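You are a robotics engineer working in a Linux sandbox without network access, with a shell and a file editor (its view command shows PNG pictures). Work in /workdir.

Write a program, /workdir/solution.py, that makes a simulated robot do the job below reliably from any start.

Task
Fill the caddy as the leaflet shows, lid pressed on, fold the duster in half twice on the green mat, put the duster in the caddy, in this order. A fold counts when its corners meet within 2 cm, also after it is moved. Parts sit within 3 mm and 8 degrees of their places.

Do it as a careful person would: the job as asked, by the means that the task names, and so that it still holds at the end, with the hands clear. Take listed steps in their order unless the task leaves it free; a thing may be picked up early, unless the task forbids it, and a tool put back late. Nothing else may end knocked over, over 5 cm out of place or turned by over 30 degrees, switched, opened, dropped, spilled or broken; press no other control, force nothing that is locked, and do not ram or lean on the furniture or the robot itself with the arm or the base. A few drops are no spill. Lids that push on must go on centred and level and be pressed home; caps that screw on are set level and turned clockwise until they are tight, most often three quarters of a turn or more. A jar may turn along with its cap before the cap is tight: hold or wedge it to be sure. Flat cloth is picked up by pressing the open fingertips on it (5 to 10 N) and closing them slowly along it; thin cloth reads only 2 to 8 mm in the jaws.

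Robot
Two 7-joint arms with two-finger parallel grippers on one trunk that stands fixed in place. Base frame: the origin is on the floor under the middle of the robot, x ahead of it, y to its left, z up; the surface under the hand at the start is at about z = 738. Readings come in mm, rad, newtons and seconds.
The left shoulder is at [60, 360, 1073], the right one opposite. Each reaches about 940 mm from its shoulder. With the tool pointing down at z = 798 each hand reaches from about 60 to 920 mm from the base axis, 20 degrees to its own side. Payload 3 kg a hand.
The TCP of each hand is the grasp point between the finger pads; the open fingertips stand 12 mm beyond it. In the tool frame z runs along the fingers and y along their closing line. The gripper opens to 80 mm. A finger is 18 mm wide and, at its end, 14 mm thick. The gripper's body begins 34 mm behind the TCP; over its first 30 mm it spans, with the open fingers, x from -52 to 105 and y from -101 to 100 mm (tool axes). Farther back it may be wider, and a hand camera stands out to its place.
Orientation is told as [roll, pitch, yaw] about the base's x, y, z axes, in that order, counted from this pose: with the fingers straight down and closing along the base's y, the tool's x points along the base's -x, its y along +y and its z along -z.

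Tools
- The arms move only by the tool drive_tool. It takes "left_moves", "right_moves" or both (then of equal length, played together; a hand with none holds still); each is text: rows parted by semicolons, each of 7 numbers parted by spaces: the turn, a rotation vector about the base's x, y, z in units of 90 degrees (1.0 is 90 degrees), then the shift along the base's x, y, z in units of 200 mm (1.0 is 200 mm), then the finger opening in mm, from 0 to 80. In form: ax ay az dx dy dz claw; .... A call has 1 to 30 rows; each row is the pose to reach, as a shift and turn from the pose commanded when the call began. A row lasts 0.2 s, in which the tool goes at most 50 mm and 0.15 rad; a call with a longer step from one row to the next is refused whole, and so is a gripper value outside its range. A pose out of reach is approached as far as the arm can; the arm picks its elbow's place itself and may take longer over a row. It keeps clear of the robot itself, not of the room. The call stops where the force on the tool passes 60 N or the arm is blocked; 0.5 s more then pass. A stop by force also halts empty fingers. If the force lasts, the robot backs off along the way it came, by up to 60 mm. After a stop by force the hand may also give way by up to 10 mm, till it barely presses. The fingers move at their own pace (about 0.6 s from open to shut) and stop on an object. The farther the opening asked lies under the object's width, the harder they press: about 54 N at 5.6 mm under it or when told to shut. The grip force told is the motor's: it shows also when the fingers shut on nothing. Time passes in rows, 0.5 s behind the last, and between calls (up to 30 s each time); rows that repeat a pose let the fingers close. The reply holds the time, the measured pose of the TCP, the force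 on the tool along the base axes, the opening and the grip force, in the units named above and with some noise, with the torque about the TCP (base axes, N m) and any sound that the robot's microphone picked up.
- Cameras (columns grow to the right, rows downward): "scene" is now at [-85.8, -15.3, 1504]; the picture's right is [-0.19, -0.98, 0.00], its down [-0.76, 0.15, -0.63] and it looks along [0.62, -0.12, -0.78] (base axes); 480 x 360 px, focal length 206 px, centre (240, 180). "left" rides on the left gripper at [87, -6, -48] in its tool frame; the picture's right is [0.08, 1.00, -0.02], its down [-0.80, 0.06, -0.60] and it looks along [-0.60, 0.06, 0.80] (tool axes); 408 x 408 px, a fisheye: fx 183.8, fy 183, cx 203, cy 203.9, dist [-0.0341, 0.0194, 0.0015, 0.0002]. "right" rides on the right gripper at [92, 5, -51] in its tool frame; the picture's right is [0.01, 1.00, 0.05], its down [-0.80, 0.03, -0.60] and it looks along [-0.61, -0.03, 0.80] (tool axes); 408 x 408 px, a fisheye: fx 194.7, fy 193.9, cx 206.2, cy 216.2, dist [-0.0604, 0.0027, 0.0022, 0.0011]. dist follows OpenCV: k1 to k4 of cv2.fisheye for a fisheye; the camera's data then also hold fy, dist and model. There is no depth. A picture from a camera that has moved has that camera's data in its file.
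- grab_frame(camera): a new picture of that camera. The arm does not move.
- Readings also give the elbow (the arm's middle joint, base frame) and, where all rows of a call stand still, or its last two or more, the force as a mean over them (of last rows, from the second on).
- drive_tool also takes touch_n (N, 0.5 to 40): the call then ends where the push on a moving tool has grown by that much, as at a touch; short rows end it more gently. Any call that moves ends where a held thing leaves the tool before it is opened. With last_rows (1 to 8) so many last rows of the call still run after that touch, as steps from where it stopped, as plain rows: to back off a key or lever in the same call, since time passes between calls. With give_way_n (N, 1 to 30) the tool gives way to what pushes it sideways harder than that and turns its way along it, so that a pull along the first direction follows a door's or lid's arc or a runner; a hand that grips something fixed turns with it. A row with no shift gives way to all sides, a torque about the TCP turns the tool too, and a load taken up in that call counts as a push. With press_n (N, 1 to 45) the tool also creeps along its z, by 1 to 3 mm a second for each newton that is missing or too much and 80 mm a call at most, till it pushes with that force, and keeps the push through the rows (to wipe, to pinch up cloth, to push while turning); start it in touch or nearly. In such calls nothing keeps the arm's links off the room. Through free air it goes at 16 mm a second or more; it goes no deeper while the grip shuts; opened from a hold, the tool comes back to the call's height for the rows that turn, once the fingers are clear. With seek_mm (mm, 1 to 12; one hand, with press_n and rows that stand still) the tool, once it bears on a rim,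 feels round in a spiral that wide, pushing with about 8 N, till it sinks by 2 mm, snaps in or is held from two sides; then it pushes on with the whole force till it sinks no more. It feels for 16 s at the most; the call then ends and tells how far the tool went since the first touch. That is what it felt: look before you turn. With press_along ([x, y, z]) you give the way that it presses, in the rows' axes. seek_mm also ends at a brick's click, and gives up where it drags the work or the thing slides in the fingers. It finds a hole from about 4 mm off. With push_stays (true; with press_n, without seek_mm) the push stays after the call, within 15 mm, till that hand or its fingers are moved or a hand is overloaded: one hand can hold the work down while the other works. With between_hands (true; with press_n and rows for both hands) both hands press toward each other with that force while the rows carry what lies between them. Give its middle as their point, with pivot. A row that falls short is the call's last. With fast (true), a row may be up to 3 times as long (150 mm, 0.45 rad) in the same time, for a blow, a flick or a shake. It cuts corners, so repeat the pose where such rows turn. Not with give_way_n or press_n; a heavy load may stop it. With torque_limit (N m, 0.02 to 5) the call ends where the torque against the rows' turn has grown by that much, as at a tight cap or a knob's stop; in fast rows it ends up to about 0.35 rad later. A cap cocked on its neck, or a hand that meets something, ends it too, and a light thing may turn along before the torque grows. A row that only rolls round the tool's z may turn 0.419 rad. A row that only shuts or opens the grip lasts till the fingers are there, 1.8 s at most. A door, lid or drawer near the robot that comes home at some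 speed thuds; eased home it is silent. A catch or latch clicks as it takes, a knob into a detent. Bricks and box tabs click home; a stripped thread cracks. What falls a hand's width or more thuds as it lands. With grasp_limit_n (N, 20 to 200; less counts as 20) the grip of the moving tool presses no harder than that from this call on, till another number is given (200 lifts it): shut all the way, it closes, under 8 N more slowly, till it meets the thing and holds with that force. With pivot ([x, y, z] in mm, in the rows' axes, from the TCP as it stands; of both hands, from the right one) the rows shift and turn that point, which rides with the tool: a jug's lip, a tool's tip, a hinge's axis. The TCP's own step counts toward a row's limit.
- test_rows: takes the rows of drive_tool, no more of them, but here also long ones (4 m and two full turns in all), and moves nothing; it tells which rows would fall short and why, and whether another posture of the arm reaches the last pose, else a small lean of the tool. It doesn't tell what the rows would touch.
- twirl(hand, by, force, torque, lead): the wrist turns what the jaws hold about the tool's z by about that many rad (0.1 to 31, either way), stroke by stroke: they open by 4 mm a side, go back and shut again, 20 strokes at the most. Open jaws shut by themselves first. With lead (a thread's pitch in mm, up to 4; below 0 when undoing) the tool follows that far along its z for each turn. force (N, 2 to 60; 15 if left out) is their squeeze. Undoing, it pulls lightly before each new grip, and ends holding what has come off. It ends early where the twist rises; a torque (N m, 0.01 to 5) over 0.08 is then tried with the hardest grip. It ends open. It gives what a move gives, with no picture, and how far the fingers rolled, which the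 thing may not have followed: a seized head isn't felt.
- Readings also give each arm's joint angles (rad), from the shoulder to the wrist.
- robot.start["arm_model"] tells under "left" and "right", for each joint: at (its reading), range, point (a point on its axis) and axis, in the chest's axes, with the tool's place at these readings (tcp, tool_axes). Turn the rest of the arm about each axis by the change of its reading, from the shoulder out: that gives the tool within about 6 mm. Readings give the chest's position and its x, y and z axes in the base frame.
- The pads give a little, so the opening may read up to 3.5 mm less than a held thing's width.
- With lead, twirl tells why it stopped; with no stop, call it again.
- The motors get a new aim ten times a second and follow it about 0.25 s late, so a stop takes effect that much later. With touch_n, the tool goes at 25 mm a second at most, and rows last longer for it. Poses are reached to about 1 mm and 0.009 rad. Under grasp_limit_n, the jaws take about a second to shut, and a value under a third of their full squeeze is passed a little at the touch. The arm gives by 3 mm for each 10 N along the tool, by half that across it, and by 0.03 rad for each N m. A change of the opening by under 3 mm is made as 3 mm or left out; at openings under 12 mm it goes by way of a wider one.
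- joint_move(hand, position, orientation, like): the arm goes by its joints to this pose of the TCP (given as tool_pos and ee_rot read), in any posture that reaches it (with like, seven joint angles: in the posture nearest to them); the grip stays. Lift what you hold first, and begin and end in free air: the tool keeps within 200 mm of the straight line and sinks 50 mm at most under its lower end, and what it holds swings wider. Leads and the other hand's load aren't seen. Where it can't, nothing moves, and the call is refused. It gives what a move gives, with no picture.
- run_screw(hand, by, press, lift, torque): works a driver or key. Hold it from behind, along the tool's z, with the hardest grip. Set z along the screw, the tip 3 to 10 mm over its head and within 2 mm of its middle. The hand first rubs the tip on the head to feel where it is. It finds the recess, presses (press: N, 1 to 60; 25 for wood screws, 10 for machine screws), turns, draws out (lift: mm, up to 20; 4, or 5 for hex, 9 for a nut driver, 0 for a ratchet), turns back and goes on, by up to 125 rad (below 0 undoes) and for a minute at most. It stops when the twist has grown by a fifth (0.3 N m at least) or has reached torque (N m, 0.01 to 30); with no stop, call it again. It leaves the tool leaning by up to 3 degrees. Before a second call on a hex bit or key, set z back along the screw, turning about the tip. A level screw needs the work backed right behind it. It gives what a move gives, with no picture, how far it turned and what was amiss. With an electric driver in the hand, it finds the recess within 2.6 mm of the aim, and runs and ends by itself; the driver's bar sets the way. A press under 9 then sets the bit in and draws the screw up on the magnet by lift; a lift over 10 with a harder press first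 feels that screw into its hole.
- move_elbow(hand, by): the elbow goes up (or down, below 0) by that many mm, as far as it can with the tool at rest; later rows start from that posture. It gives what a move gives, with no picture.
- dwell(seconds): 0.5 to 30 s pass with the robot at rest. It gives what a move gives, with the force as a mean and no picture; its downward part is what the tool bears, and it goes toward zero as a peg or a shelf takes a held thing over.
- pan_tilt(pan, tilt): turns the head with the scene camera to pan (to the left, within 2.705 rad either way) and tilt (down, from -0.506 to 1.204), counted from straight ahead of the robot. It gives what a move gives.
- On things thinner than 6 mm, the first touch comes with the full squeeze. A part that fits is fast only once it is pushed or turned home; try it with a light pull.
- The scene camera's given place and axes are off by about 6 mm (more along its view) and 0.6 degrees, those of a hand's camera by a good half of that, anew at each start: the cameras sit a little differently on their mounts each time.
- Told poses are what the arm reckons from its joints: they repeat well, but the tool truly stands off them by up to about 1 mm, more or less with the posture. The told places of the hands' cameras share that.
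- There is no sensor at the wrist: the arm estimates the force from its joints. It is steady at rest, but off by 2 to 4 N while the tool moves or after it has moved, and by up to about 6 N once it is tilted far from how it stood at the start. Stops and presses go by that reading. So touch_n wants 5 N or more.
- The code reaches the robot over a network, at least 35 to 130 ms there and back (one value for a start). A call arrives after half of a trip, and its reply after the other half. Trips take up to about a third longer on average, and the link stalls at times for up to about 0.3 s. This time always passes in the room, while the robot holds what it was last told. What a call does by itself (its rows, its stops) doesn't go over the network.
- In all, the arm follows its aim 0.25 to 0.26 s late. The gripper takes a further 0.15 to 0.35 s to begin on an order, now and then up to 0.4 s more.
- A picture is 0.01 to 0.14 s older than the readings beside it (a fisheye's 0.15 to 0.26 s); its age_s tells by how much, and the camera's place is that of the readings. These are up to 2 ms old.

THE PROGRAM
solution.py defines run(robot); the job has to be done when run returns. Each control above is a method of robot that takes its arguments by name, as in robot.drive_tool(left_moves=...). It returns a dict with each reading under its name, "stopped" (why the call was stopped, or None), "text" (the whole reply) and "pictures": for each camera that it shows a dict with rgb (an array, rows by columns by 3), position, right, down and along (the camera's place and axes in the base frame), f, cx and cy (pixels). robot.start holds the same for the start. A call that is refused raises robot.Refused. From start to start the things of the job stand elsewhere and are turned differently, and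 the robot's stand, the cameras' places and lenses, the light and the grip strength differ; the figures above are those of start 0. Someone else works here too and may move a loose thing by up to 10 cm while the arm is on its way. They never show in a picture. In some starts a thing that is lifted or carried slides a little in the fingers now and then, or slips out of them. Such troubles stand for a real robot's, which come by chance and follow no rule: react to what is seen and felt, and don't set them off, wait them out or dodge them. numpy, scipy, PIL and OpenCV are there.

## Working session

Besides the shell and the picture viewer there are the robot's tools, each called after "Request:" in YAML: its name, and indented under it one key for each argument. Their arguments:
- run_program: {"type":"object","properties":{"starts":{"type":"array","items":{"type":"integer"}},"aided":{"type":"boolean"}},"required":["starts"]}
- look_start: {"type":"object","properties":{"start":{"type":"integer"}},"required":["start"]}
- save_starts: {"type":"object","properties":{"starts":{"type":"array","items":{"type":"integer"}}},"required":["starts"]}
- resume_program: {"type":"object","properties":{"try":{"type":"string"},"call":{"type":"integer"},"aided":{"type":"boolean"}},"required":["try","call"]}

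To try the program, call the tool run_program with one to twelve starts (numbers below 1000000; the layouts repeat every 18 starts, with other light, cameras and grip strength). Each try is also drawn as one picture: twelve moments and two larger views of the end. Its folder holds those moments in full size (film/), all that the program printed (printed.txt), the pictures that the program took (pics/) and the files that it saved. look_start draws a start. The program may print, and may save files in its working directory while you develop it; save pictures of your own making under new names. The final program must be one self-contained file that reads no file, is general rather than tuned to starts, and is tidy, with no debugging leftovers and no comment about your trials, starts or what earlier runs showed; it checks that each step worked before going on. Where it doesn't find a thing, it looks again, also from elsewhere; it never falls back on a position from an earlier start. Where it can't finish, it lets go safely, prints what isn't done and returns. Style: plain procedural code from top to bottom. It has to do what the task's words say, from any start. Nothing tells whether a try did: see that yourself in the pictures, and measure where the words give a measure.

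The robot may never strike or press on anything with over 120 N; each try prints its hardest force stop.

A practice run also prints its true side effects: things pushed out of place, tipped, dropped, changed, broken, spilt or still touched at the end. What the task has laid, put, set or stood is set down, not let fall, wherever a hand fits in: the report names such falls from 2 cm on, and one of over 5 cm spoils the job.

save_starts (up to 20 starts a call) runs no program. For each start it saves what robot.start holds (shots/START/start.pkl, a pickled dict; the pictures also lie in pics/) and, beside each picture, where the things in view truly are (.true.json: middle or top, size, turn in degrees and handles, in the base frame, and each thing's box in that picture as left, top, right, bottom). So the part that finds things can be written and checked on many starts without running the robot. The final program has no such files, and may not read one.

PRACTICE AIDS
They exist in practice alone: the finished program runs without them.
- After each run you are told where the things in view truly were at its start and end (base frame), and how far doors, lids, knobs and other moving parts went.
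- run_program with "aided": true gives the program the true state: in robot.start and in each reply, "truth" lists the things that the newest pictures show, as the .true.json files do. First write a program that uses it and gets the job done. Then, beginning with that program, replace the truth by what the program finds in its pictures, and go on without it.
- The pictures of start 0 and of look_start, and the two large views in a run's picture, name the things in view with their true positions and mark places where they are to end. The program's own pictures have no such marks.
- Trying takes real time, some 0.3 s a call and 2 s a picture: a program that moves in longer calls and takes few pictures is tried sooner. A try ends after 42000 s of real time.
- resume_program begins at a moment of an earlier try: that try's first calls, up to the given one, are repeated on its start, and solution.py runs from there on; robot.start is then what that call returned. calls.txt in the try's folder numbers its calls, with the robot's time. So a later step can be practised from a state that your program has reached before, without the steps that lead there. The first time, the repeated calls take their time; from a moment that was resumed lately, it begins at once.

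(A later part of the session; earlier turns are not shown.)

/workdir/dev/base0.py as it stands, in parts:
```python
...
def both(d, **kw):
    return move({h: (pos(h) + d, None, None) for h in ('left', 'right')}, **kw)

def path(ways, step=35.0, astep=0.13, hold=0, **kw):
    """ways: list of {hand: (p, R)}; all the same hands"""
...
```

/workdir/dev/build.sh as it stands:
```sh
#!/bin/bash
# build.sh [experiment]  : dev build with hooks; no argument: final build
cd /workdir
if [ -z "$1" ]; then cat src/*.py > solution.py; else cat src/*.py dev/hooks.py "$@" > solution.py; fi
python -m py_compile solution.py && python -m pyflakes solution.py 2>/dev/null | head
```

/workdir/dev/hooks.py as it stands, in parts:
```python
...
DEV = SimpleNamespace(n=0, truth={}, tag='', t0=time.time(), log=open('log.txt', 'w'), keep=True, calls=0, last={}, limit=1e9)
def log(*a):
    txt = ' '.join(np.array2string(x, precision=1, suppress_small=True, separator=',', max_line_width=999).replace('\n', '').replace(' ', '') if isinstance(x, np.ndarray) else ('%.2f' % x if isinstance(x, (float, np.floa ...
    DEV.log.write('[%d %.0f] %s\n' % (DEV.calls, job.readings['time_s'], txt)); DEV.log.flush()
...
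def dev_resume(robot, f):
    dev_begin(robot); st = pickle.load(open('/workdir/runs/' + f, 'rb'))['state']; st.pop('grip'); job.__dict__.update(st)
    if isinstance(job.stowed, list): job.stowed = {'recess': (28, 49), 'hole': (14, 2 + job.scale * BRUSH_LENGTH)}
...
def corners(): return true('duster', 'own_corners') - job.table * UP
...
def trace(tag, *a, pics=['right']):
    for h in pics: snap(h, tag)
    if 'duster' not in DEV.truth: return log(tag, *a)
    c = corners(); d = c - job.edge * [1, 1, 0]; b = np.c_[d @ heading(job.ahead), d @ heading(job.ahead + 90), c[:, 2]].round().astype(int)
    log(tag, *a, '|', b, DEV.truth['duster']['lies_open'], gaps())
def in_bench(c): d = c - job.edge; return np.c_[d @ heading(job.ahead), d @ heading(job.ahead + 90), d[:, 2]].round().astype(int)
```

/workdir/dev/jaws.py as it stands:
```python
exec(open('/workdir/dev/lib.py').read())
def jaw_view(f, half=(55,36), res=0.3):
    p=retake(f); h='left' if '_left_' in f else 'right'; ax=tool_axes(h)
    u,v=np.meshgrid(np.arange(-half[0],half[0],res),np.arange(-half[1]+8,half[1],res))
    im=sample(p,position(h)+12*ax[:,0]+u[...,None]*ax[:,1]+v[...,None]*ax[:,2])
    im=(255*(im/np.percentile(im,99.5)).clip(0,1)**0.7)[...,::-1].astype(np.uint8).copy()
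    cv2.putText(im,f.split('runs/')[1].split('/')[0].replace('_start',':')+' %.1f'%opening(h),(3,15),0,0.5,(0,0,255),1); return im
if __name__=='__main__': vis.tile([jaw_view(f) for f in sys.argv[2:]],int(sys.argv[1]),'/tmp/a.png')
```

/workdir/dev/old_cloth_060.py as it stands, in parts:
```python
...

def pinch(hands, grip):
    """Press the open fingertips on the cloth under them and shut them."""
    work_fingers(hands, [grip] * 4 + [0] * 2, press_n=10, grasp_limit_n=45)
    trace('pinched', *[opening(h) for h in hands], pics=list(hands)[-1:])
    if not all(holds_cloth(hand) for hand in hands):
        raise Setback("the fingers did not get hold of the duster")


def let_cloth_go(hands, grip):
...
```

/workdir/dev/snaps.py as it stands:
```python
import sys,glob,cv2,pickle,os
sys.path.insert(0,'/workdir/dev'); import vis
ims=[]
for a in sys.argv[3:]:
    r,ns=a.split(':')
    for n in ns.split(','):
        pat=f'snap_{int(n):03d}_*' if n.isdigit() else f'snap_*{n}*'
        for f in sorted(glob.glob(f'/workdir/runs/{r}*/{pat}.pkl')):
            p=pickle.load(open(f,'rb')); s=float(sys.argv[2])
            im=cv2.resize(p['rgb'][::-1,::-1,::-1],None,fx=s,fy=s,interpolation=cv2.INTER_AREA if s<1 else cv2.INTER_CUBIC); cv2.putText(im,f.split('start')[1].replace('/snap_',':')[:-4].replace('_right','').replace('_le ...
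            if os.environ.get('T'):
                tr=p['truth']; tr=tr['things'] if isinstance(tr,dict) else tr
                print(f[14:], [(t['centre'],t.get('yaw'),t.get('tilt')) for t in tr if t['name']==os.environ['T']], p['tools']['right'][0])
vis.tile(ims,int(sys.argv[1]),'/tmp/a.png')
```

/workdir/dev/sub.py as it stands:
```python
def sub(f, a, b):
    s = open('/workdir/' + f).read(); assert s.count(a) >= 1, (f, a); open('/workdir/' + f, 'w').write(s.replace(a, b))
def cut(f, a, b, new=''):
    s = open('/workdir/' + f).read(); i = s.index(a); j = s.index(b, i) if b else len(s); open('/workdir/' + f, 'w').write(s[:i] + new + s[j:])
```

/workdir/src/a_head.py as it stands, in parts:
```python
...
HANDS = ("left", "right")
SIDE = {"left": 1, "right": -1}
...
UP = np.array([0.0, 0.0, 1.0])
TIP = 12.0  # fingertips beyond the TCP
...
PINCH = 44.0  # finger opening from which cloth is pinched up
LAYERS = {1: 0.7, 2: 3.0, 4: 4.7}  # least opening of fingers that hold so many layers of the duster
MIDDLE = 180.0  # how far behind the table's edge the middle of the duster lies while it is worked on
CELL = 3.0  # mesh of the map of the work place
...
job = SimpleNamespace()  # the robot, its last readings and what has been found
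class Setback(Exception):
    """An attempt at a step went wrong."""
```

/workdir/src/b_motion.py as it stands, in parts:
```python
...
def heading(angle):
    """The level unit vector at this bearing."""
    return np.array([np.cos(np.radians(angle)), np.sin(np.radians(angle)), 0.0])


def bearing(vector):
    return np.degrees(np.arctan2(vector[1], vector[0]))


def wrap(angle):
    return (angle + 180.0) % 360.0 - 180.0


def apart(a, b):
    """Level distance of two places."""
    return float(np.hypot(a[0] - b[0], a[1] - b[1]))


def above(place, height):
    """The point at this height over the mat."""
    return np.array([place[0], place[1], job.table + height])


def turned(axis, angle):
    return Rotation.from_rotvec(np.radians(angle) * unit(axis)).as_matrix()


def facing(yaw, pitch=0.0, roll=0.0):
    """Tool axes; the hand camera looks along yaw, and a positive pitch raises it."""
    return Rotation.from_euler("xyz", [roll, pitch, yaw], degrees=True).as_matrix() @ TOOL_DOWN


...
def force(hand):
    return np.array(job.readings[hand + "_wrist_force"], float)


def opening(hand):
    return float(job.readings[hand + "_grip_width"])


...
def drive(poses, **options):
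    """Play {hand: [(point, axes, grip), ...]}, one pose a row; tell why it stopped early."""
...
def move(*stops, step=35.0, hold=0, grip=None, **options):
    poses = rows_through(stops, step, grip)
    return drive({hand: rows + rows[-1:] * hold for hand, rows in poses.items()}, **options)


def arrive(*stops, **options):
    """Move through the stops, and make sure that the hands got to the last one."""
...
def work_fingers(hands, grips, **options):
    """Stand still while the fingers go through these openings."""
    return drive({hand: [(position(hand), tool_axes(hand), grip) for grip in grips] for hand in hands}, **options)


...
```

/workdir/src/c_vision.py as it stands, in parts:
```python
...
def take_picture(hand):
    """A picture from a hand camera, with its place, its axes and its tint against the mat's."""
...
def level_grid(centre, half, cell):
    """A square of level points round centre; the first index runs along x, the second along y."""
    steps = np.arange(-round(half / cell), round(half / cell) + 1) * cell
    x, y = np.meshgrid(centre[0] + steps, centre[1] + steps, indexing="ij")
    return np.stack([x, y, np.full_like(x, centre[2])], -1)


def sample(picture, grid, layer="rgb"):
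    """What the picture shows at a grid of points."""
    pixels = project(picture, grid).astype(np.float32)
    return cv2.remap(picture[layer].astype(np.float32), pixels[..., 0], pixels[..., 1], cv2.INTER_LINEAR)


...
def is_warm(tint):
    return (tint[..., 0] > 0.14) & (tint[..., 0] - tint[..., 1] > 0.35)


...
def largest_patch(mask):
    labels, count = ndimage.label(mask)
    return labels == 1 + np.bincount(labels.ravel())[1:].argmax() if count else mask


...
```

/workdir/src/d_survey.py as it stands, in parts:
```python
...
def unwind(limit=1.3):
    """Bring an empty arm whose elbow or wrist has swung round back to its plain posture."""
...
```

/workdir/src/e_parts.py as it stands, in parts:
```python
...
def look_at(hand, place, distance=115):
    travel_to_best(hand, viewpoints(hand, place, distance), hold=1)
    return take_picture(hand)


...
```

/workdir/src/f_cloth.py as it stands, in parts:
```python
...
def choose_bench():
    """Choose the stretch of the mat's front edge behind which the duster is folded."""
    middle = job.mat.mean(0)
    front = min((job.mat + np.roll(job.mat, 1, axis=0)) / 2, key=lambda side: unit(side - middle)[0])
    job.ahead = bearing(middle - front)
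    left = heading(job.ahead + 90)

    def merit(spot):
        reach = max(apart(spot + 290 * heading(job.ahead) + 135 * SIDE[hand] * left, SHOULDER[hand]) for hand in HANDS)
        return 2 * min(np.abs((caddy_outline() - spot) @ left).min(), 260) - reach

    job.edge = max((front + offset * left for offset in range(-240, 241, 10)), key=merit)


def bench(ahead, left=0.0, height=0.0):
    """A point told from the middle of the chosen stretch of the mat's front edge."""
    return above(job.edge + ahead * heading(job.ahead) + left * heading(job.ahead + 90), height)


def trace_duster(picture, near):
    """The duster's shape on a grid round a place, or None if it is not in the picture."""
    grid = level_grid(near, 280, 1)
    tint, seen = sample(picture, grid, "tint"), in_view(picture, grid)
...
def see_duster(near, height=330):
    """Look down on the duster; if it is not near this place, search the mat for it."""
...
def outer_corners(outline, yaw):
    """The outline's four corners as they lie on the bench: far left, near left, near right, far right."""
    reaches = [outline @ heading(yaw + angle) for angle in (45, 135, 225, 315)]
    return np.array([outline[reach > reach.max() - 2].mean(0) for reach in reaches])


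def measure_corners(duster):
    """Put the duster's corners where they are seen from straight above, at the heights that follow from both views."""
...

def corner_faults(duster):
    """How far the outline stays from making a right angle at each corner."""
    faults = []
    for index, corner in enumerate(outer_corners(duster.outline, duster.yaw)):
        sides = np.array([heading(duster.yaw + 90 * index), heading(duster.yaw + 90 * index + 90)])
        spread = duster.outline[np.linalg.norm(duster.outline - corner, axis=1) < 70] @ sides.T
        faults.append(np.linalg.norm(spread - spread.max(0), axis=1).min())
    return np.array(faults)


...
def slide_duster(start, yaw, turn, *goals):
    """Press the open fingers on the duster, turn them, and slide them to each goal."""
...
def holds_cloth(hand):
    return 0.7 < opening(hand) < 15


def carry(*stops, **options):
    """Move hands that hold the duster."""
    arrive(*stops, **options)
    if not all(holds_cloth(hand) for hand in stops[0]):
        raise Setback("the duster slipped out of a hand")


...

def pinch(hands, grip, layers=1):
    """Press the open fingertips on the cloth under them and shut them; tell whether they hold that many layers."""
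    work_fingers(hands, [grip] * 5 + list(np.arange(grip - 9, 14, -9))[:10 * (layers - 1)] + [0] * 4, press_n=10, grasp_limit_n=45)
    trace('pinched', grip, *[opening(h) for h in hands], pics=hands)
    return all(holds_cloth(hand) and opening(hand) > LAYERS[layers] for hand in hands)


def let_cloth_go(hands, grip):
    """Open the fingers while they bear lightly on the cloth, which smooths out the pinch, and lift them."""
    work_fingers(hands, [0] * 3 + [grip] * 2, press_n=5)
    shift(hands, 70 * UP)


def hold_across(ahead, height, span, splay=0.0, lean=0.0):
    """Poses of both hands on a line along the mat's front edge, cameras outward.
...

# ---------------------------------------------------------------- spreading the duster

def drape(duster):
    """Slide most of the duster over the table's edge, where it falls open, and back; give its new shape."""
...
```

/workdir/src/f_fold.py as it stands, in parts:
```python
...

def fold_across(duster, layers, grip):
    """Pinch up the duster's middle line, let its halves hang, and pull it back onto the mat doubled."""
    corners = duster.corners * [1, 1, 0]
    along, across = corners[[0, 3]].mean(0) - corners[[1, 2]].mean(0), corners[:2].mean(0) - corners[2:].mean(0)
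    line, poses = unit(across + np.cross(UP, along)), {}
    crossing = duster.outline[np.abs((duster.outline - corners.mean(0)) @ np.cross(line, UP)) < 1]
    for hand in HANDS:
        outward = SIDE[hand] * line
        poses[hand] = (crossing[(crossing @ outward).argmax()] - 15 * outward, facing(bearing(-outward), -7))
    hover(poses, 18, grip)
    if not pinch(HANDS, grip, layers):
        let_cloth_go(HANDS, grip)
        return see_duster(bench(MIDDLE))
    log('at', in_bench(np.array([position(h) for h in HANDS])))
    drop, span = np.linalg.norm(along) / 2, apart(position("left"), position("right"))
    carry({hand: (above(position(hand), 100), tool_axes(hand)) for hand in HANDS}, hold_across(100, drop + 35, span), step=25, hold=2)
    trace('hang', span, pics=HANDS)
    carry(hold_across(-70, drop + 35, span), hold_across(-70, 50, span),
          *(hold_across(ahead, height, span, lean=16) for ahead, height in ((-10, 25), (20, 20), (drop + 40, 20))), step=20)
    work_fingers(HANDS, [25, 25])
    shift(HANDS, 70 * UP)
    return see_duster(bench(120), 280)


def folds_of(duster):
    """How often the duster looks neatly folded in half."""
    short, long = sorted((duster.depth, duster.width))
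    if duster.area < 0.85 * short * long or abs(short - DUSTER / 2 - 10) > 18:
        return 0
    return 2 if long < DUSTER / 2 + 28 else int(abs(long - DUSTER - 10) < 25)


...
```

View /workdir/start0/pics/000_scene.png

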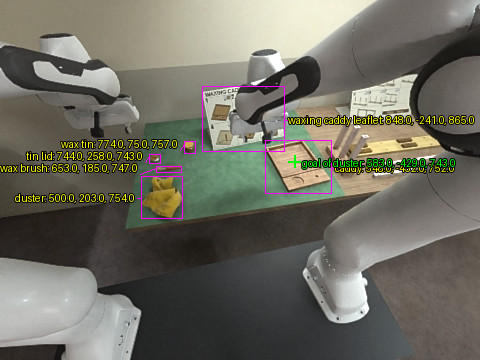

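```bash
cd /workdir && cat src/c_vision.py; sed -n 140,240p src/d_survey.py
```

```text
# ---------------------------------------------------------------- pictures

def take_picture(hand):
    """A picture from a hand camera, with its place, its axes and its tint against the mat's."""
    picture = dict(job.robot.grab_frame(camera=hand)["pictures"][hand])
    picture["tool"] = tool_axes(hand)
    picture.update(corrected_camera(picture, job.camera_error[hand]))
    shade = np.log(cv2.GaussianBlur(picture["rgb"].astype(np.float32), (0, 0), 0.7) + 8)
    picture["tint"] = shade[..., [0, 2]] - shade[..., [1]]
    if hand not in job.mat_tint:
        grid = level_grid(above(position(hand), 0), 350, 8)
        tints = sample(picture, grid, "tint")[in_view(picture, grid) & (sample(picture, grid)[..., 1] > 35)]
        greenness = -tints[:, 0] - 0.3 * tints[:, 1]
        job.mat_tint[hand] = np.median(tints[greenness > np.percentile(greenness, 92) - 0.08], axis=0)
    picture["tint"] -= job.mat_tint[hand]
    return picture


def corrected_camera(picture, error):
    """The camera's place and axes after a shift and a turn (rad), both in tool axes."""
    axes = np.array([picture["right"], picture["down"], picture["along"]], float)
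    return {"place": np.array(picture["position"], float) + picture["tool"] @ error[:3],
            "axes": Rotation.from_rotvec(picture["tool"] @ error[3:]).apply(axes)}


def project(picture, points):
    """Pixels (column, row) of points."""
    local = (points - picture["place"]) @ picture["axes"].T
    radius = np.hypot(local[..., 0], local[..., 1]) + 1e-9
    angle = np.minimum(np.arctan2(radius, local[..., 2]), 1.5)
    scale = angle * np.polyval([*picture["dist"][::-1], 1.0], angle ** 2) / radius
    return local[..., :2] * scale[..., None] * [picture["f"], picture["fy"]] + [picture["cx"], picture["cy"]]


def in_view(picture, points):
    """Which points lie in the lens's circle and are not hidden by the hand."""
    size = np.array(picture["rgb"].shape[1::-1])
    local = (points - picture["place"]) @ picture["tool"]
    inside = np.linalg.norm(project(picture, points) - size / 2, axis=-1) < 0.475 * size.min()
    return inside & (-local[..., 0] < 1.12 * local[..., 2])


def level_grid(centre, half, cell):
    """A square of level points round centre; the first index runs along x, the second along y."""
    steps = np.arange(-round(half / cell), round(half / cell) + 1) * cell
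    x, y = np.meshgrid(centre[0] + steps, centre[1] + steps, indexing="ij")
    return np.stack([x, y, np.full_like(x, centre[2])], -1)


def sample(picture, grid, layer="rgb"):
    """What the picture shows at a grid of points."""
    pixels = project(picture, grid).astype(np.float32)
    return cv2.remap(picture[layer].astype(np.float32), pixels[..., 0], pixels[..., 1], cv2.INTER_LINEAR)


def is_mat(tint):
    return (tint[..., 0] < 0.09) & (np.abs(tint[..., 1]) < 0.16)


def is_warm(tint):
    return (tint[..., 0] > 0.14) & (tint[..., 0] - tint[..., 1] > 0.35)


def yellowness(tint):
    return -tint[..., 1] * (tint[..., 0] > 0.14)


def redness(tint):
    return tint[..., 0] + 0.6 * np.minimum(tint[..., 1], 0)


def largest_patch(mask):
    labels, count = ndimage.label(mask)
    return labels == 1 + np.bincount(labels.ravel())[1:].argmax() if count else mask


def peak(score):
    return np.unravel_index(score.argmax(), score.shape)


def correlate(image, kernel):
    return cv2.filter2D(image.astype(np.float32), -1, kernel.astype(np.float32))


def circle_scores(picture, grid, radii):
    """For each radius, how clear (0 to 1) a level circle is round each point of the grid."""
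    cell = grid[1, 0, 0] - grid[0, 0, 0]
    view = cv2.GaussianBlur(np.log(sample(picture, grid) + 12), (0, 0), max(0.75 / cell, 0.6))
    slope = np.gradient(view, axis=0) + 1j * np.gradient(view, axis=1)
    edges = in_view(picture, grid) * (slope ** 2).sum(-1) / ((np.abs(slope) ** 2).sum(-1) + 0.002 * cell)
    offsets = level_grid(np.zeros(3), max(radii) + 4 * cell, cell) @ [1, 1j, 0]
    scores = []
    for radius in radii:
        ring = np.exp(-((np.abs(offsets) - radius) / max(cell, 0.7)) ** 2)
        ring = ring / ring.sum() * np.exp(2j * np.angle(offsets))
        scores.append(correlate(edges.real, ring.real) + correlate(edges.imag, ring.imag))
    return np.array(scores)


def find_circle(picture, near, radius, within, slack=0.19):
    """The centre of a level circle of about this radius at the height of near, or None."""
    grid = level_grid(near, within + 1.2 * radius + 4, 0.5)
    scores = circle_scores(picture, grid, np.arange((1 - slack) * radius, (1 + slack) * radius, 0.5))
    scores *= np.linalg.norm(grid - near, axis=-1) <= within
    if scores.max() < 0.55:
        return None
    size, i, j = peak(scores)
    window = np.s_[i - 2:i + 3, j - 2:j + 3]
    weight = np.maximum(scores[size][window] - 0.85 * scores.max(), 0)[..., None]
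    return (grid[window] * weight).sum((0, 1)) / weight.sum()


def caddy_outline():
    return rectangle(job.caddy.centre, job.caddy.yaw, *(job.scale * np.array(CADDY_SIZE)))


def caddy_place(name, height=0.0):
    ahead, left = job.scale * np.array(IN_CADDY[name])
    return above(job.caddy.centre + ahead * heading(job.caddy.yaw) + left * heading(job.caddy.yaw + 90), height)


def height_of(name):
    return job.scale * HEIGHT[name]


def forget(place, radius):
    """Take a part off the map of what is in the way."""
    for name in ("parts", "duster"):
        points = job.things[name]
        job.things[name] = points[np.linalg.norm(points[:, :2] - place[:2], axis=1) > radius]


# ---------------------------------------------------------------- keeping clear

def ground(points):
    """Height of the caddy's surface at these places; zero on the mat."""
    tray = depth_inside(rectangle(caddy_place("tray"), job.caddy.yaw, *[job.scale * CADDY_SIZE[1]] * 2), points)
    return np.select([tray > 9, tray > -3, depth_inside(caddy_outline(), points) > 0],
                     [height_of("tray"), height_of("wall"), height_of("block")], 0.0)


def obstacles():
    """Points on the tops of all things that a hand could meet."""
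    grid = level_grid(above(job.caddy.centre, 0), 200, 8).reshape(-1, 3)
    stowed = [level_grid(caddy_place(seat, height), radius, radius / 2).reshape(-1, 3)
              for seat, (radius, top) in job.stowed.items() for height in np.arange(top, 25, -20)]
    return np.concatenate([(grid + ground(grid)[:, None] * UP)[ground(grid) > 0], *job.things.values(), *stowed])


def hand_boxes(grip, load=None):
    """Fingertips, fingers, body, camera, wrist and load as (low, high) corners in tool axes."""
    carried = [[load.points.min(0).clip(max=-12), load.points.max(0)]] if load else []
    return np.array([[[-9, -grip / 2 - 14, -12], [9, grip / 2 + 14, TIP]],
                     [[-13, -grip / 2 - 40, -34], [13, grip / 2 + 40, -12]],
                     [[-45, -101, -120], [40, 101, -34]],
                     [[40, -28, -80], [108, 28, -33]],
                     [[-60, -60, -280], [60, 60, -120]]] + carried)


def clearance(point, axes, boxes, points):
    """Least distance of points from the boxes of a hand at a pose; below zero inside."""
    local = (points - point) @ axes
    local = local[(np.abs(local[:, :2]) < 150).all(1)]
    gaps = np.abs(local[:, None] - boxes.mean(1)) - (boxes[:, 1] - boxes[:, 0]) / 2
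    return gaps.max(-1).min(initial=100)


def ranked_poses(hand, choices, grip, load=None):
    """The (point, axes) of choices (point, axes, drawback) that the hand can take, best first."""
    points, boxes, ranked = obstacles(), hand_boxes(grip, load), []
    yaw_now = tilt_and_yaw(hand, position(hand), tool_axes(hand))[1]
    for point, axes, drawback in choices:
        spare = reach_left(hand, point, axes)
        room = clearance(point, axes, boxes, points) if spare > 5 else -np.inf
        if room > -6:
            turn = abs(tilt_and_yaw(hand, point, axes)[1] - yaw_now)
            ranked.append((3 * min(room, 20) + min(spare, 50) - 0.1 * turn - drawback, point, axes))
    return [entry[1:] for entry in sorted(ranked, key=lambda entry: -entry[0])]


def route(hand, point, axes):
    """Stops that lead up, across and down to a pose; a load is carried as low as can be."""
    load = job.load.get(hand)
    points, boxes, heights = obstacles(), hand_boxes(opening(hand), load), []
    way = [(position(hand), tool_axes(hand))] + [row[:2] for row in rows_through([{hand: (point, axes)}], 24 if load else 38)[hand]]
    for place, place_axes in way:
        height = 14 - (load.points @ place_axes[2]).min() if load else max(place[2] - job.table, 100)
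        while height < 380 and clearance(above(place, height), place_axes, boxes, points) < 16:
            height += 6
        heights.append(height)
    heights = ndimage.maximum_filter1d(heights, 3 if load else 5)
    return [{hand: (above(place, height), place_axes)} for (place, place_axes), height in zip(way, heights)] + [{hand: (point, axes)}]


def travel(hand, point, axes, **options):
    arrive(*route(hand, point, axes), step=25 if hand in job.load else 40, **options)


def travel_to_best(hand, poses, back=0.0, **options):
    """Go to the first of the poses that the arm can get to, or that far above it; give the pose."""
    for _ in range(10):
        if not poses:
            break
        point, axes = poses[0]
        if in_reach(*route(hand, point + back * UP, axes), {hand: (point, axes)}):
            travel(hand, point + back * UP, axes, **options)
            return point, axes
        poses = sorted(poses[1:], key=lambda pose: np.sum(pose[1] * axes) > 2.85)  # unlike poses first
    raise Setback(f"a place is out of the {hand} hand's reach")
```

View /tmp/a.png

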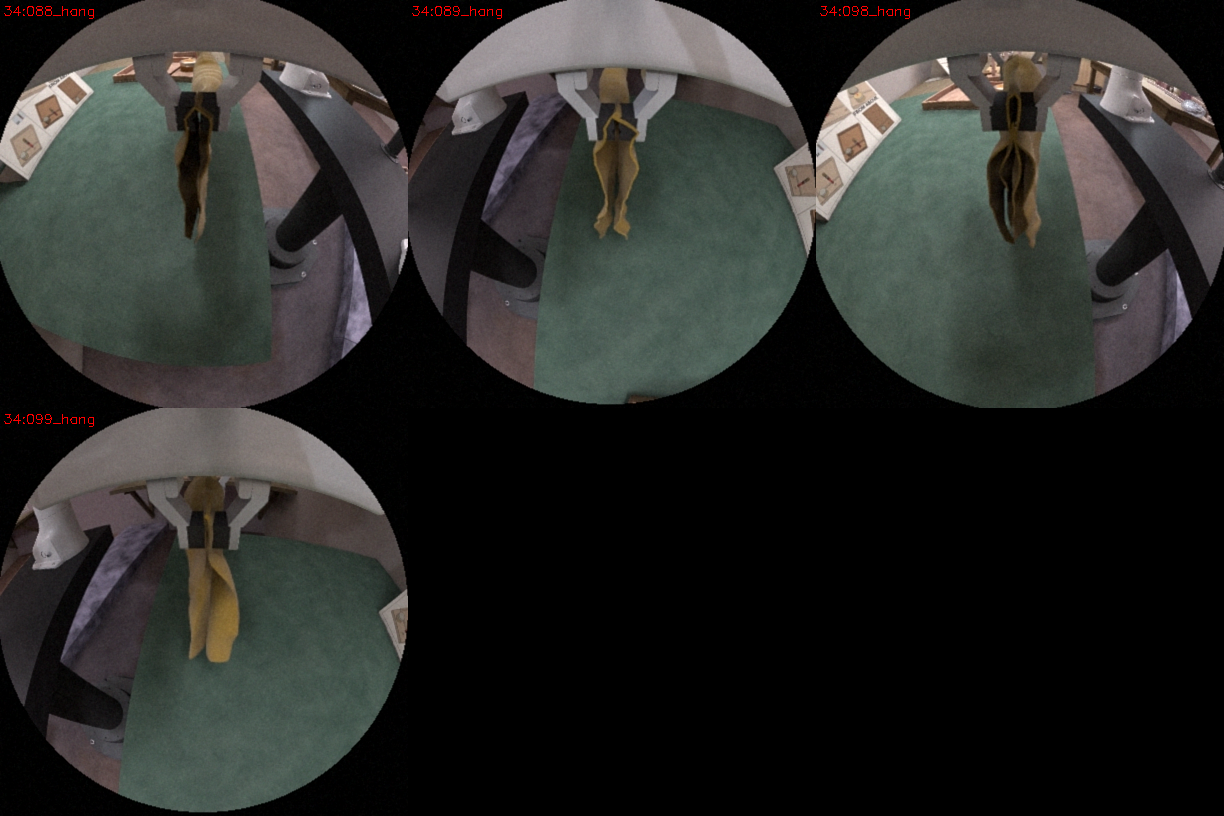

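```bash
cd /workdir && cp -r src dev/src_079 && sed -n '/^def take_turn/,/^def close_looks/p' src/e_parts.py | head -60; grep -n '^def look_at' -A16 src/*.py | cut -d- -f3- | head -24
cat > dev/x_try.py <<'E'
def find_edge():
    """Put the bench's front exactly on the table's edge."""
    picture, steps = look_at("right", bench(10), 200), np.arange(-25, 25.1, 0.5)
    fits = []
    for turn in np.arange(-3, 3.1, 0.25):
        grid = bench(0) + steps[:, None, None] * heading(job.ahead + turn) + np.arange(-150, 151, 2)[:, None] * heading(job.ahead + turn + 90)
        shade = np.median(np.log(sample(picture, grid) + 8), axis=1)
        change = np.linalg.norm(ndimage.gaussian_filter1d(shade, 2, axis=0, order=1), axis=1)
        fits.append((change.max(), steps[change.argmax()], turn))
    _, offset, turn = max(fits)
    log('edge', _, offset, turn)
    job.edge, job.ahead = bench(offset), job.ahead + turn

def at_edge(sides, lean, depth, below, over):
    axes = turned(heading(job.ahead + 90), -lean)
    point = axes @ ((over - below) / 2 * heading(job.ahead) + (TIP - depth) * UP)
    return {hand: (bench(0, left) + point, axes @ facing(job.ahead - SIDE[hand] * 90, -7 * (len(sides) - 1)), below + over) for hand, left in sides.items()}

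def run(robot):
    import glob
    s = os.getcwd().split('start')[-1]
    dev_resume(robot, sorted(glob.glob(f'/workdir/runs/*_start{s}/snap*filled.pkl'))[-1][14:]); DEV.limit = job.readings['time_s'] + 500
    choose_bench(); find_edge(); DEV.short = 1
    duster = measure_corners(see_duster(bench(MIDDLE))); trace('before', in_bench(duster.corners), pics=[])
    end = duster.corners[1:3].mean(0); L = 26
    turn = wrap(job.ahead + 90 - bearing(duster.corners[1] - duster.corners[2]))
    slide_duster(end + 70 * heading(job.ahead - turn), job.ahead, turn, bench(70 - L))
    duster = see_duster(bench(100)); trace('over', in_bench(duster.corners), pics=[])
    sides = {'left': 56, 'right': -56}; lean = 40
    P = lambda *a: {h: v[:2] for h, v in at_edge(sides, lean, *a).items()}
    unwind()
    arrive(hold_across(0, 200, 300), hold_across(-30, 70, 130, lean=-lean), P(-30, 40, 40), grip=80)
    arrive(P(18, 34, 46), step=15, hold=1); trace('step', np.array(job.readings['left_joint angles']), np.array(job.readings['right_joint angles']), pics=HANDS)
    for depth, below, over in ((14, 24, 46), (4, 18, 40), (-4, 10, 30), (-8, 2, 20), (-8, 0, 0)):
        drive({h: [v] * 3 for h, v in at_edge(sides, lean, depth, below, over).items()}, grasp_limit_n=45)
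        trace('step', opening('left'), opening('right'), force('left'), pics=['left'])
    arrive(hold_across(20, 60, 112, lean=-25), hold=1); trace('step', pics=HANDS)
E
dev/build.sh dev/x_try.py
```

```text
def take_turn(place):
    """The right hand wherever it reaches with ease, else the nearer one; the other makes way."""
    right_reaches = apart(place, SHOULDER["right"]) < max(740, apart(place, SHOULDER["left"]))
    unwind()
    park("left" if right_reaches else "right")
    return "right" if right_reaches else "left"


def close_looks(guesses, height, distance):
src/e_parts.py:15:def look_at(hand, place, distance=115):
    travel_to_best(hand, viewpoints(hand, place, distance), hold=1)
    return take_picture(hand)


def take_turn(place):
    """The right hand wherever it reaches with ease, else the nearer one; the other makes way."""
    right_reaches = apart(place, SHOULDER["right"]) < max(740, apart(place, SHOULDER["left"]))
    unwind()
    park("left" if right_reaches else "right")
    return "right" if right_reaches else "left"


def close_looks(guesses, height, distance):
    """Look down on one guess after the other; give the hand, its picture and the point at that height each time."""
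    for guess in guesses:
        hand, near = take_turn(guess), above(guess, ground(guess) + height)
```

Request:
resume_program:
  try: "077_start34"
  call: 373
  aided: true

```text
start 34: the program ran to its end; ended at 691 s after 45 calls; force stops 0; side effects: duster is still touched; picture: runs/080_start34/film.png
truly, at the start (base frame, mm): wax tin middle [648.0, -63.0, 757.0], turned 142.0 degrees; wax brush middle [678.0, 169.0, 746.0], turned 164.0 degrees; tin lid middle [698.0, 20.0, 742.0], turned 146.0 degrees; duster middle [543.0, 117.0, 754.0], its own corners [[642.0, 167.0, 738.0], [638.0, 95.0, 751.0], [471.0, 103.0, 737.0], [520.0, 213.0, 737.0]], 24% lying open; green mat top [698.0, -147.0, 736.0], turned -97.0 degrees; caddy top [574.0, -455.0, 742.0], turned -106.0 degrees; caddy middle [538.0, -444.0, 752.0], turned -106.0 degrees; waxing caddy leaflet middle [910.0, -160.0, 861.0], turned -97.0 degrees
truly, at the end (base frame, mm): wax tin middle [463.0, -365.0, 769.0], turned 136.0 degrees; wax brush middle [427.0, -463.0, 803.0], turned -179.0 degrees; duster middle [491.0, 53.0, 749.0], its own corners [[637.0, 100.0, 737.0], [637.0, 92.0, 737.0], [398.0, 134.0, 800.0], [398.0, 134.0, 807.0]], 41% lying open; green mat top [698.0, -147.0, 736.0], turned -97.0 degrees
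```

```bash
cd /workdir && cut -c1-220 runs/080_start34/log.txt; python dev/jaws.py 4 $(ls runs/080_start34/snap*step* | sed -n '1,5p;7,9p')
```

```text
[3 635] edge 0.07 7.00 -1.00
[19 654] before [[311,80,3],[23,58,11],[34,-87,12],[319,-66,11]] | [[309,81,1],[310,72,1],[21,56,1],[21,58,3]] 0.49 [9,3,290,289,289,290]
[28 672] over [[266,71,3],[-23,73,3],[-5,-67,3],[264,-78,3]] | [[264,71,1],[264,63,1],[-22,71,-16],[-26,73,-10]] 0.48 [8,7,287,290,287,290]
[32 681] step [0.5,0.5,0.2,2.6,-2.7,0.6,1.5] [-1.1,-1.1,2.2,2.5,-0.5,-0.3,0.5] | [[264,71,1],[264,63,1],[-22,71,-15],[-26,73,-10]] 0.48 [8,7,287,290,287,290]
[34 682] step 69.80 69.70 [-0.5,-0.6,1.] | [[264,71,1],[264,63,1],[-20,71,-13],[-24,72,-8]] 0.48 [8,7,285,289,285,289]
[36 684] step 58.00 57.80 [0.4,-0.5,1.1] | [[264,71,1],[264,63,1],[-23,70,0],[-26,72,2]] 0.48 [8,4,287,290,287,291]
[38 685] step 40.00 39.80 [1.2,-0.9,0.4] | [[264,71,1],[264,63,1],[-20,71,11],[-23,71,15]] 0.48 [8,5,285,288,284,288]
[40 686] step 22.00 21.80 [0.5,-1.7,0.2] | [[264,71,1],[264,63,1],[-16,70,19],[-18,70,24]] 0.48 [8,5,281,283,281,283]
[42 688] step 2.70 6.10 [1.2,-1.3,5.3] | [[259,66,1],[260,58,1],[-17,70,21],[-19,70,28]] 0.46 [8,7,278,279,276,280]
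[45 690] step | [[259,66,1],[260,58,1],[17,70,64],[17,70,71]] 0.41 [8,7,251,251,249,253]
```

View /tmp/a.png

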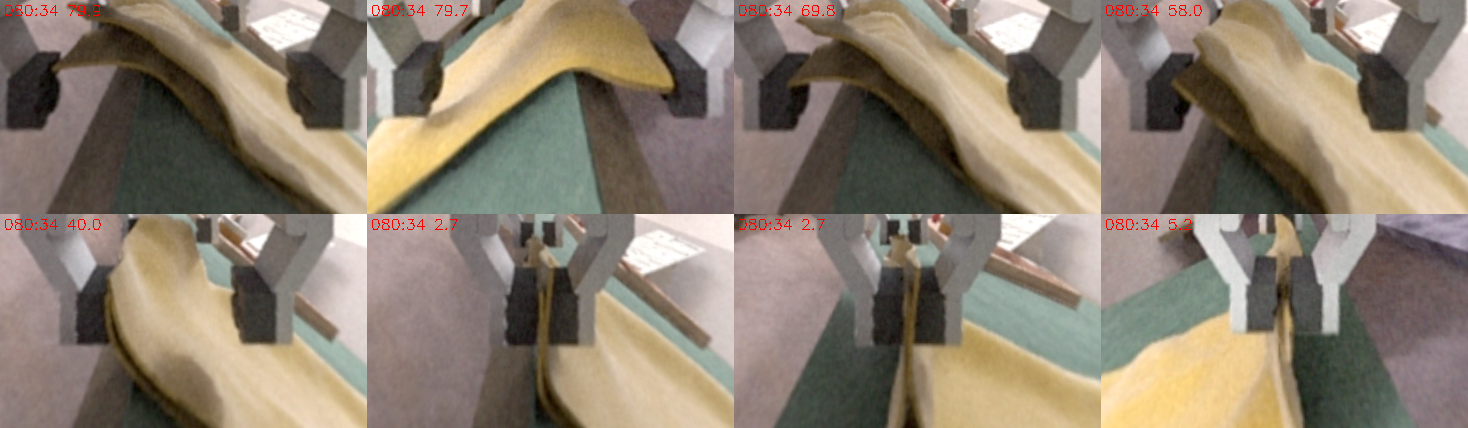

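```bash
cd /workdir && python - <<'E'
import sys; sys.path.insert(0,'dev')
from sub import *
sub('src/a_head.py','''LAYERS = {1: 0.7, 2: 3.0, 4: 4.7}  # least opening of fingers that hold so many layers of the duster
''','''OVERHANG = 25.0  # how far folded cloth juts over the table's edge to be taken by its faces
SCOOP = 34.0  # lean of the hands that take it there
''')
sub('src/f_cloth.py','''    job.edge = max((front + offset * left for offset in range(-240, 241, 10)), key=merit)
''','''    job.edge = max((front + offset * left for offset in range(-240, 241, 10)), key=merit)
    picture, offsets, fits = look_at("right", bench(10), 200), np.arange(-25, 25.1, 0.5), []
    for ahead in job.ahead + np.arange(-4, 4.1, 0.25):
        grid = job.edge + offsets[:, None, None] * heading(ahead) + np.arange(-150, 151, 2)[:, None] * heading(ahead + 90)
        shade = np.median(np.log(sample(picture, grid) + 8), axis=1)
        change = np.linalg.norm(ndimage.gaussian_filter1d(shade, 2, axis=0, order=1), axis=1)
        fits.append((change.max(), offsets[change.argmax()], ahead))
    log('edge', np.array(max(fits)) * [100, 1, 1] - [0, 0, job.ahead])
    _, offset, job.ahead = max(fits)
    job.edge = bench(offset)
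''')
cut('src/f_cloth.py','def pinch(','def let_cloth_go','''def pinch(hands, grip):
    """Press the open fingertips on the cloth under them and shut them; tell whether they hold it."""
    work_fingers(hands, [grip] * 5 + [0] * 4, press_n=10, grasp_limit_n=45)
    trace('pinched', grip, *[opening(h) for h in hands], pics=hands)
    return all(holds_cloth(hand) for hand in hands)


''')
sub('src/f_cloth.py','''

# ---------------------------------------------------------------- spreading the duster''','''

def jut_out(duster):
    """Slide the duster's near side over the table's edge; give that side's length."""
    left, right = measure_corners(duster).corners[1:3]
    inward = bearing(left - right) - 90
    slide_duster((left + right) / 2 + 75 * heading(inward), inward, wrap(job.ahead - inward), bench(75 - OVERHANG))
    return apart(left, right)


def take_by_faces(sides):
    """Scoop up what juts over the table's edge with the lower fingers, at {hand: offset to the left}, and shut the hands on it."""
    def jaws(depth, below, over):
        lean = turned(heading(job.ahead + 90), -SCOOP)
        offset = lean @ ((over - below) / 2 * heading(job.ahead) + (TIP - depth) * UP)
        return {hand: (bench(0, left) + offset, lean @ facing(job.ahead - 90 * SIDE[hand], 7 - 7 * len(sides))) for hand, left in sides.items()}

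    unwind()
    arrive({hand: hold_across(20, 180, 300)[hand] for hand in sides}, jaws(-50, 40, 40), grip=80)
    arrive(jaws(16, 32, 48), step=15)
    scoop = ((13, 24, 46), (5, 18, 40), (-2, 10, 30), (-6, 1, 22), (-6, -1, 1), (-6, -1, 1))
    drive({hand: [(*jaws(*stage)[hand], stage[1] + stage[2]) for stage in scoop for _ in range(4)] for hand in sides}, grasp_limit_n=45)
    trace('scooped', *[opening(h) for h in sides], *[np.array(job.readings[h + '_joint angles']) for h in sides], pics=sides)
    if not all(holds_cloth(hand) for hand in sides):
        move(jaws(-8, 20, 20), jaws(-80, 20, 20), step=10, grip=40)
        raise Setback("the duster was not caught at the table's edge")


# ---------------------------------------------------------------- spreading the duster''')
sub('src/f_fold.py','def fold_across(duster, layers, grip):','def fold_across(duster, grip):')
sub('src/f_fold.py','pinch(HANDS, grip, layers)','pinch(HANDS, grip)')
sub('src/f_fold.py','def folds_of(','''def fold_over(duster):
    """Take the near end of the doubled duster in both hands, and lay it on the far end."""
    width = jut_out(duster)
    span = max(width - 34, 108)
    take_by_faces({hand: SIDE[hand] * span / 2 for hand in HANDS})
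    carry(hold_across(35, 60, span, lean=-25), hold_across(110, 85, span), hold_across(duster.depth - 90, 50, span), step=15, hold=1)
    views = [trace_duster(take_picture(hand), bench(MIDDLE, 0, height)) for hand, height in zip(HANDS, (2, 4))]
    if None in views:
        raise Setback("the duster's far end was not seen")
    left, right = outer_corners(views[0].outline, job.ahead)[0], outer_corners(views[1].outline, job.ahead)[3]
    trace('far end', in_bench(np.array([left, right])), width, pics=[])
    if abs(apart(left, right) - width) > 25:
        raise Setback("the duster's far end does not lie flat")
    across = heading(bearing(left - right))
    way = np.cross(across, UP)
    middle = left - width / 2 * across

    def poses(short, height):
        return {hand: (above(middle + SIDE[hand] * span / 2 * across - short * way, height),
                       turned(across, 10) @ facing(bearing(-SIDE[hand] * across), -7)) for hand in HANDS}

    carry(poses(40, 26), poses(19, 23), step=10, hold=1)
    trace('laid', pics=HANDS)
    work_fingers(HANDS, [24] * 2)
    move(poses(-5, 25), poses(-30, 45), poses(-30, 100), step=12)
    return see_duster(bench(MIDDLE), 280)


def folds_of(''')
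E
cat > dev/x_try.py <<'E'
def run(robot):
    import glob
    s = os.getcwd().split('start')[-1]
    dev_resume(robot, sorted(glob.glob(f'/workdir/runs/*_start{s}/snap*filled.pkl'))[-1][14:]); DEV.limit = job.readings['time_s'] + 500
    choose_bench(); DEV.short = 1
    duster = fold_over(see_duster(bench(MIDDLE)))
    trace('TWICE', duster.depth, duster.width, duster.area / duster.depth / duster.width, pics=[])
E
dev/build.sh dev/x_try.py
```

```text
(no output)
```

Request:
resume_program:
  try: "077_start34"
  call: 373
  aided: true

```text
start 34: the program crashed; ended at 684 s after 32 calls; force stops 0; side effects: duster is still touched; picture: runs/081_start34/film.png
truly, at the start (base frame, mm): wax tin middle [648.0, -63.0, 757.0], turned 142.0 degrees; wax brush middle [678.0, 169.0, 746.0], turned 164.0 degrees; tin lid middle [698.0, 20.0, 742.0], turned 146.0 degrees; duster middle [543.0, 117.0, 754.0], its own corners [[642.0, 167.0, 738.0], [638.0, 95.0, 751.0], [471.0, 103.0, 737.0], [520.0, 213.0, 737.0]], 24% lying open; green mat top [698.0, -147.0, 736.0], turned -97.0 degrees; caddy top [574.0, -455.0, 742.0], turned -106.0 degrees; caddy middle [538.0, -444.0, 752.0], turned -106.0 degrees; waxing caddy leaflet middle [910.0, -160.0, 861.0], turned -97.0 degrees
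truly, at the end (base frame, mm): wax tin middle [463.0, -365.0, 769.0], turned 136.0 degrees; duster middle [560.0, 43.0, 747.0], its own corners [[642.0, 100.0, 737.0], [641.0, 91.0, 737.0], [591.0, 109.0, 791.0], [592.0, 109.0, 795.0]], 25% lying open; green mat top [698.0, -147.0, 736.0], turned -97.0 degrees; waxing caddy leaflet middle [910.0, -160.0, 861.0], turned -97.0 degrees; caddy middle [553.0, -448.0, 752.0], turned -110.0 degrees
Traceback (most recent call last):
  File "solution.py", line 1534, in run
    duster = fold_over(see_duster(bench(MIDDLE)))
  File "solution.py", line 1303, in fold_over
    raise Setback("the duster's far end was not seen")
<run_path>.Setback: the duster's far end was not seen
```

```bash
cd /workdir && cut -c1-220 runs/081_start34/log.txt; python dev/jaws.py 4 $(ls runs/081_start34/snap*{scooped,laid}*); cp /tmp/a.png /tmp/b.png; python dev/snaps.py 3 1.0 081:fold_over,$(ls runs/081_start34/snap* | tail -1 | sed 's/.*snap_0*//;s/_.*//'); python -c "
import cv2,numpy as np
a,b=cv2.imread('/tmp/a.png'),cv2.imread('/tmp/b.png'); w=max(a.shape[1],b.shape[1]); p=lambda i:np.pad(i,((0,0),(0,w-i.shape[1]),(0,0))); cv2.imwrite('/tmp/a.png',np.vstack([p(b),p(a)]))"
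```

```text
[3 635] edge [6.6,7.,-1.]
[29 678] scooped 2.70 5.20 [2.5,-0.8,-2.1,2.7,-2.5,0.9,0.7] [-1.2,-0.9,2.3,2.6,-0.1,-0.3,0.] | [[260,66,1],[260,57,1],[-12,70,23],[-14,70,29]] 0.46 [9,6,273,275,273,276]ls: cannot access 'runs/081_start34/snap*laid*': No such file or directory
```

View /tmp/a.png

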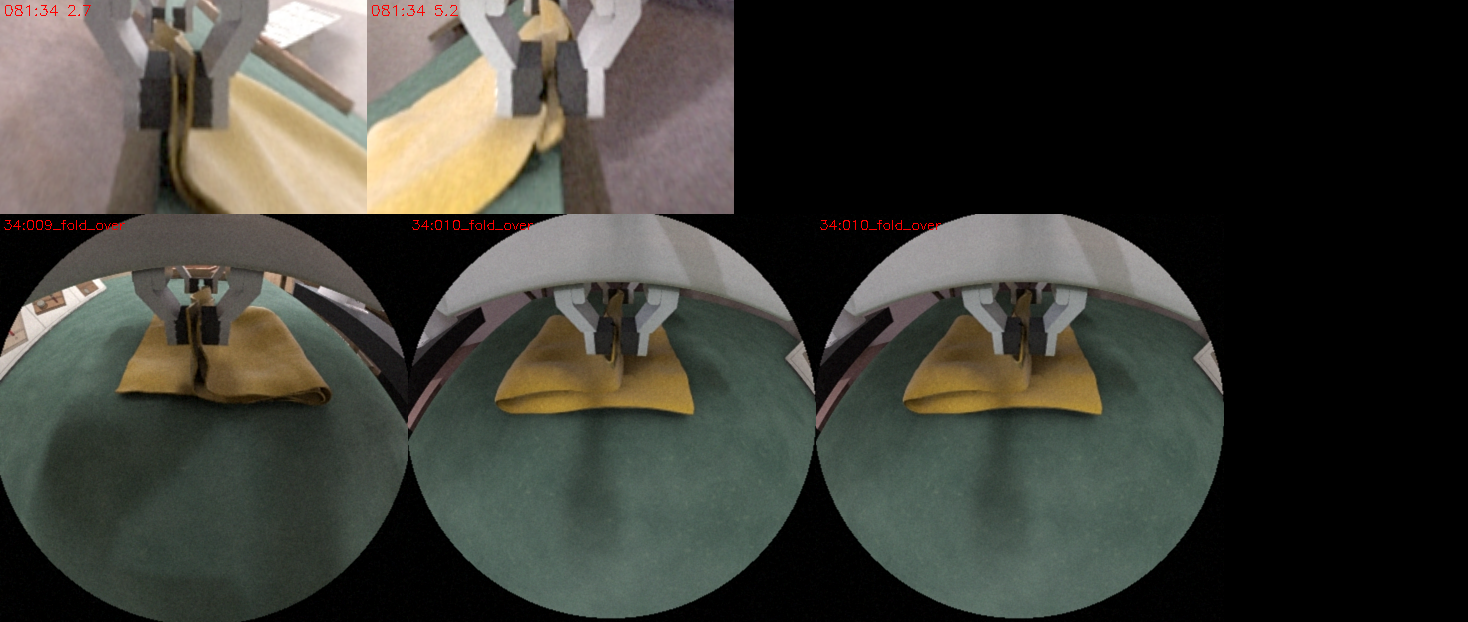

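```bash
cd /workdir && python - <<'E'
import sys; sys.path.insert(0,'dev')
from sub import *
cut('src/f_fold.py','    views = [trace_duster','    trace(\'far end\'','''    left, right = (far_corner(hand, bench(duster.depth - OVERHANG, SIDE[hand] * width / 2, 3)) for hand in HANDS)
''')
sub('src/f_cloth.py','def corner_faults(','''def far_corner(hand, near):
    """The duster's far corner on this hand's side, as its camera sees it near a place."""
    grid = level_grid(near, 45, 1)
    tint = sample(take_picture(hand), grid, "tint")
    if is_warm(tint).sum() < 15 ** 2:
        raise Setback("a corner of the duster was not seen")
    cloth = ndimage.binary_opening(tint[..., 0] > 0.5 * np.median(tint[is_warm(tint)][:, 0]))
    return outer_corners(grid[largest_patch(cloth)], job.ahead)[0 if hand == "left" else 3]


def corner_faults(''')
E
dev/build.sh dev/x_try.py
cat > dev/both.sh <<'E'
#!/bin/bash
# both.sh RUN "jaw tags" "full tags"
cd /workdir; fs=""; for t in $2; do fs="$fs $(ls runs/$1*/snap*$t*)"; done
python dev/jaws.py 4 $fs; cp /tmp/a.png /tmp/b.png; python dev/snaps.py 4 0.9 $1:$3
python -c "
import cv2,numpy as np
a,b=cv2.imread('/tmp/a.png'),cv2.imread('/tmp/b.png'); w=max(a.shape[1],b.shape[1]); p=lambda i:np.pad(i,((0,0),(0,w-i.shape[1]),(0,0))); cv2.imwrite('/tmp/a.png',np.vstack([p(b),p(a)]))"
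E
chmod +x dev/both.sh; sed -i "s/duster.width, pics=\[\])/duster.width)/" dev/x_try.py; dev/build.sh dev/x_try.py
```

```text
(no output)
```

Request:
resume_program:
  try: "077_start34"
  call: 373
  aided: true

```text
start 34: the program ran to its end; ended at 713 s after 48 calls; force stops 0; side effects: none; picture: runs/082_start34/film.png
truly, at the start (base frame, mm): wax tin middle [648.0, -63.0, 757.0], turned 142.0 degrees; wax brush middle [678.0, 169.0, 746.0], turned 164.0 degrees; tin lid middle [698.0, 20.0, 742.0], turned 146.0 degrees; duster middle [543.0, 117.0, 754.0], its own corners [[642.0, 167.0, 738.0], [638.0, 95.0, 751.0], [471.0, 103.0, 737.0], [520.0, 213.0, 737.0]], 24% lying open; green mat top [698.0, -147.0, 736.0], turned -97.0 degrees; caddy top [574.0, -455.0, 742.0], turned -106.0 degrees; caddy middle [538.0, -444.0, 752.0], turned -106.0 degrees; waxing caddy leaflet middle [910.0, -160.0, 861.0], turned -97.0 degrees
truly, at the end (base frame, mm): wax tin middle [463.0, -365.0, 769.0], turned 136.0 degrees; wax brush middle [427.0, -463.0, 803.0], turned -179.0 degrees; tin lid middle [463.0, -365.0, 789.0], turned 145.0 degrees; duster middle [584.0, 37.0, 741.0], its own corners [[661.0, 97.0, 737.0], [660.0, 89.0, 737.0], [653.0, 91.0, 749.0], [658.0, 98.0, 743.0]], 27% lying open; green mat top [698.0, -147.0, 736.0], turned -97.0 degrees; caddy top [589.0, -461.0, 742.0], turned -110.0 degrees; waxing caddy leaflet middle [910.0, -160.0, 861.0], turned -97.0 degrees
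```

```bash
cd /workdir && cut -c1-220 runs/082_start34/log.txt; dev/both.sh 082 "laid" laid,TWICE
```

```text
[3 635] edge [6.5,6.5,-1.2]
[29 678] scooped 2.70 5.00 [2.5,-0.9,-2.1,2.7,-2.5,0.9,0.7] [-1.1,-0.9,2.3,2.6,-0.1,-0.3,0.1] | [[260,65,1],[260,56,1],[-14,68,24],[-16,67,29]] 0.46 [9,5,275,277,275,278]
[32 683] far end [[263,68,3],[264,-75,3]] 145.73 | [[264,66,1],[264,57,1],[212,69,56],[213,68,61]] 0.26 [9,5,76,79,76,79]
[35 686] laid | [[281,69,1],[282,61,1],[244,63,33],[246,62,37]] 0.26 [8,5,49,50,49,51]
[37 692] wound left [2.6,-1.5,-1.8,1.5,-1.2,1.4,-0.7]
[40 701] unwound left [0.1,-0.,0.,2.,-0.,1.2,0.1]
[40 701] wound right [-2.3,0.7,2.3,2.4,-0.5,1.3,0.3]
[43 708] unwound right [0.,-0.,0.1,2.,0.,1.2,0.1]
[48 713] TWICE 149.12 157.59 0.96 | [[283,68,1],[283,60,1],[276,61,13],[280,68,7]] 0.27 [8,10,14,7,16,11]
```

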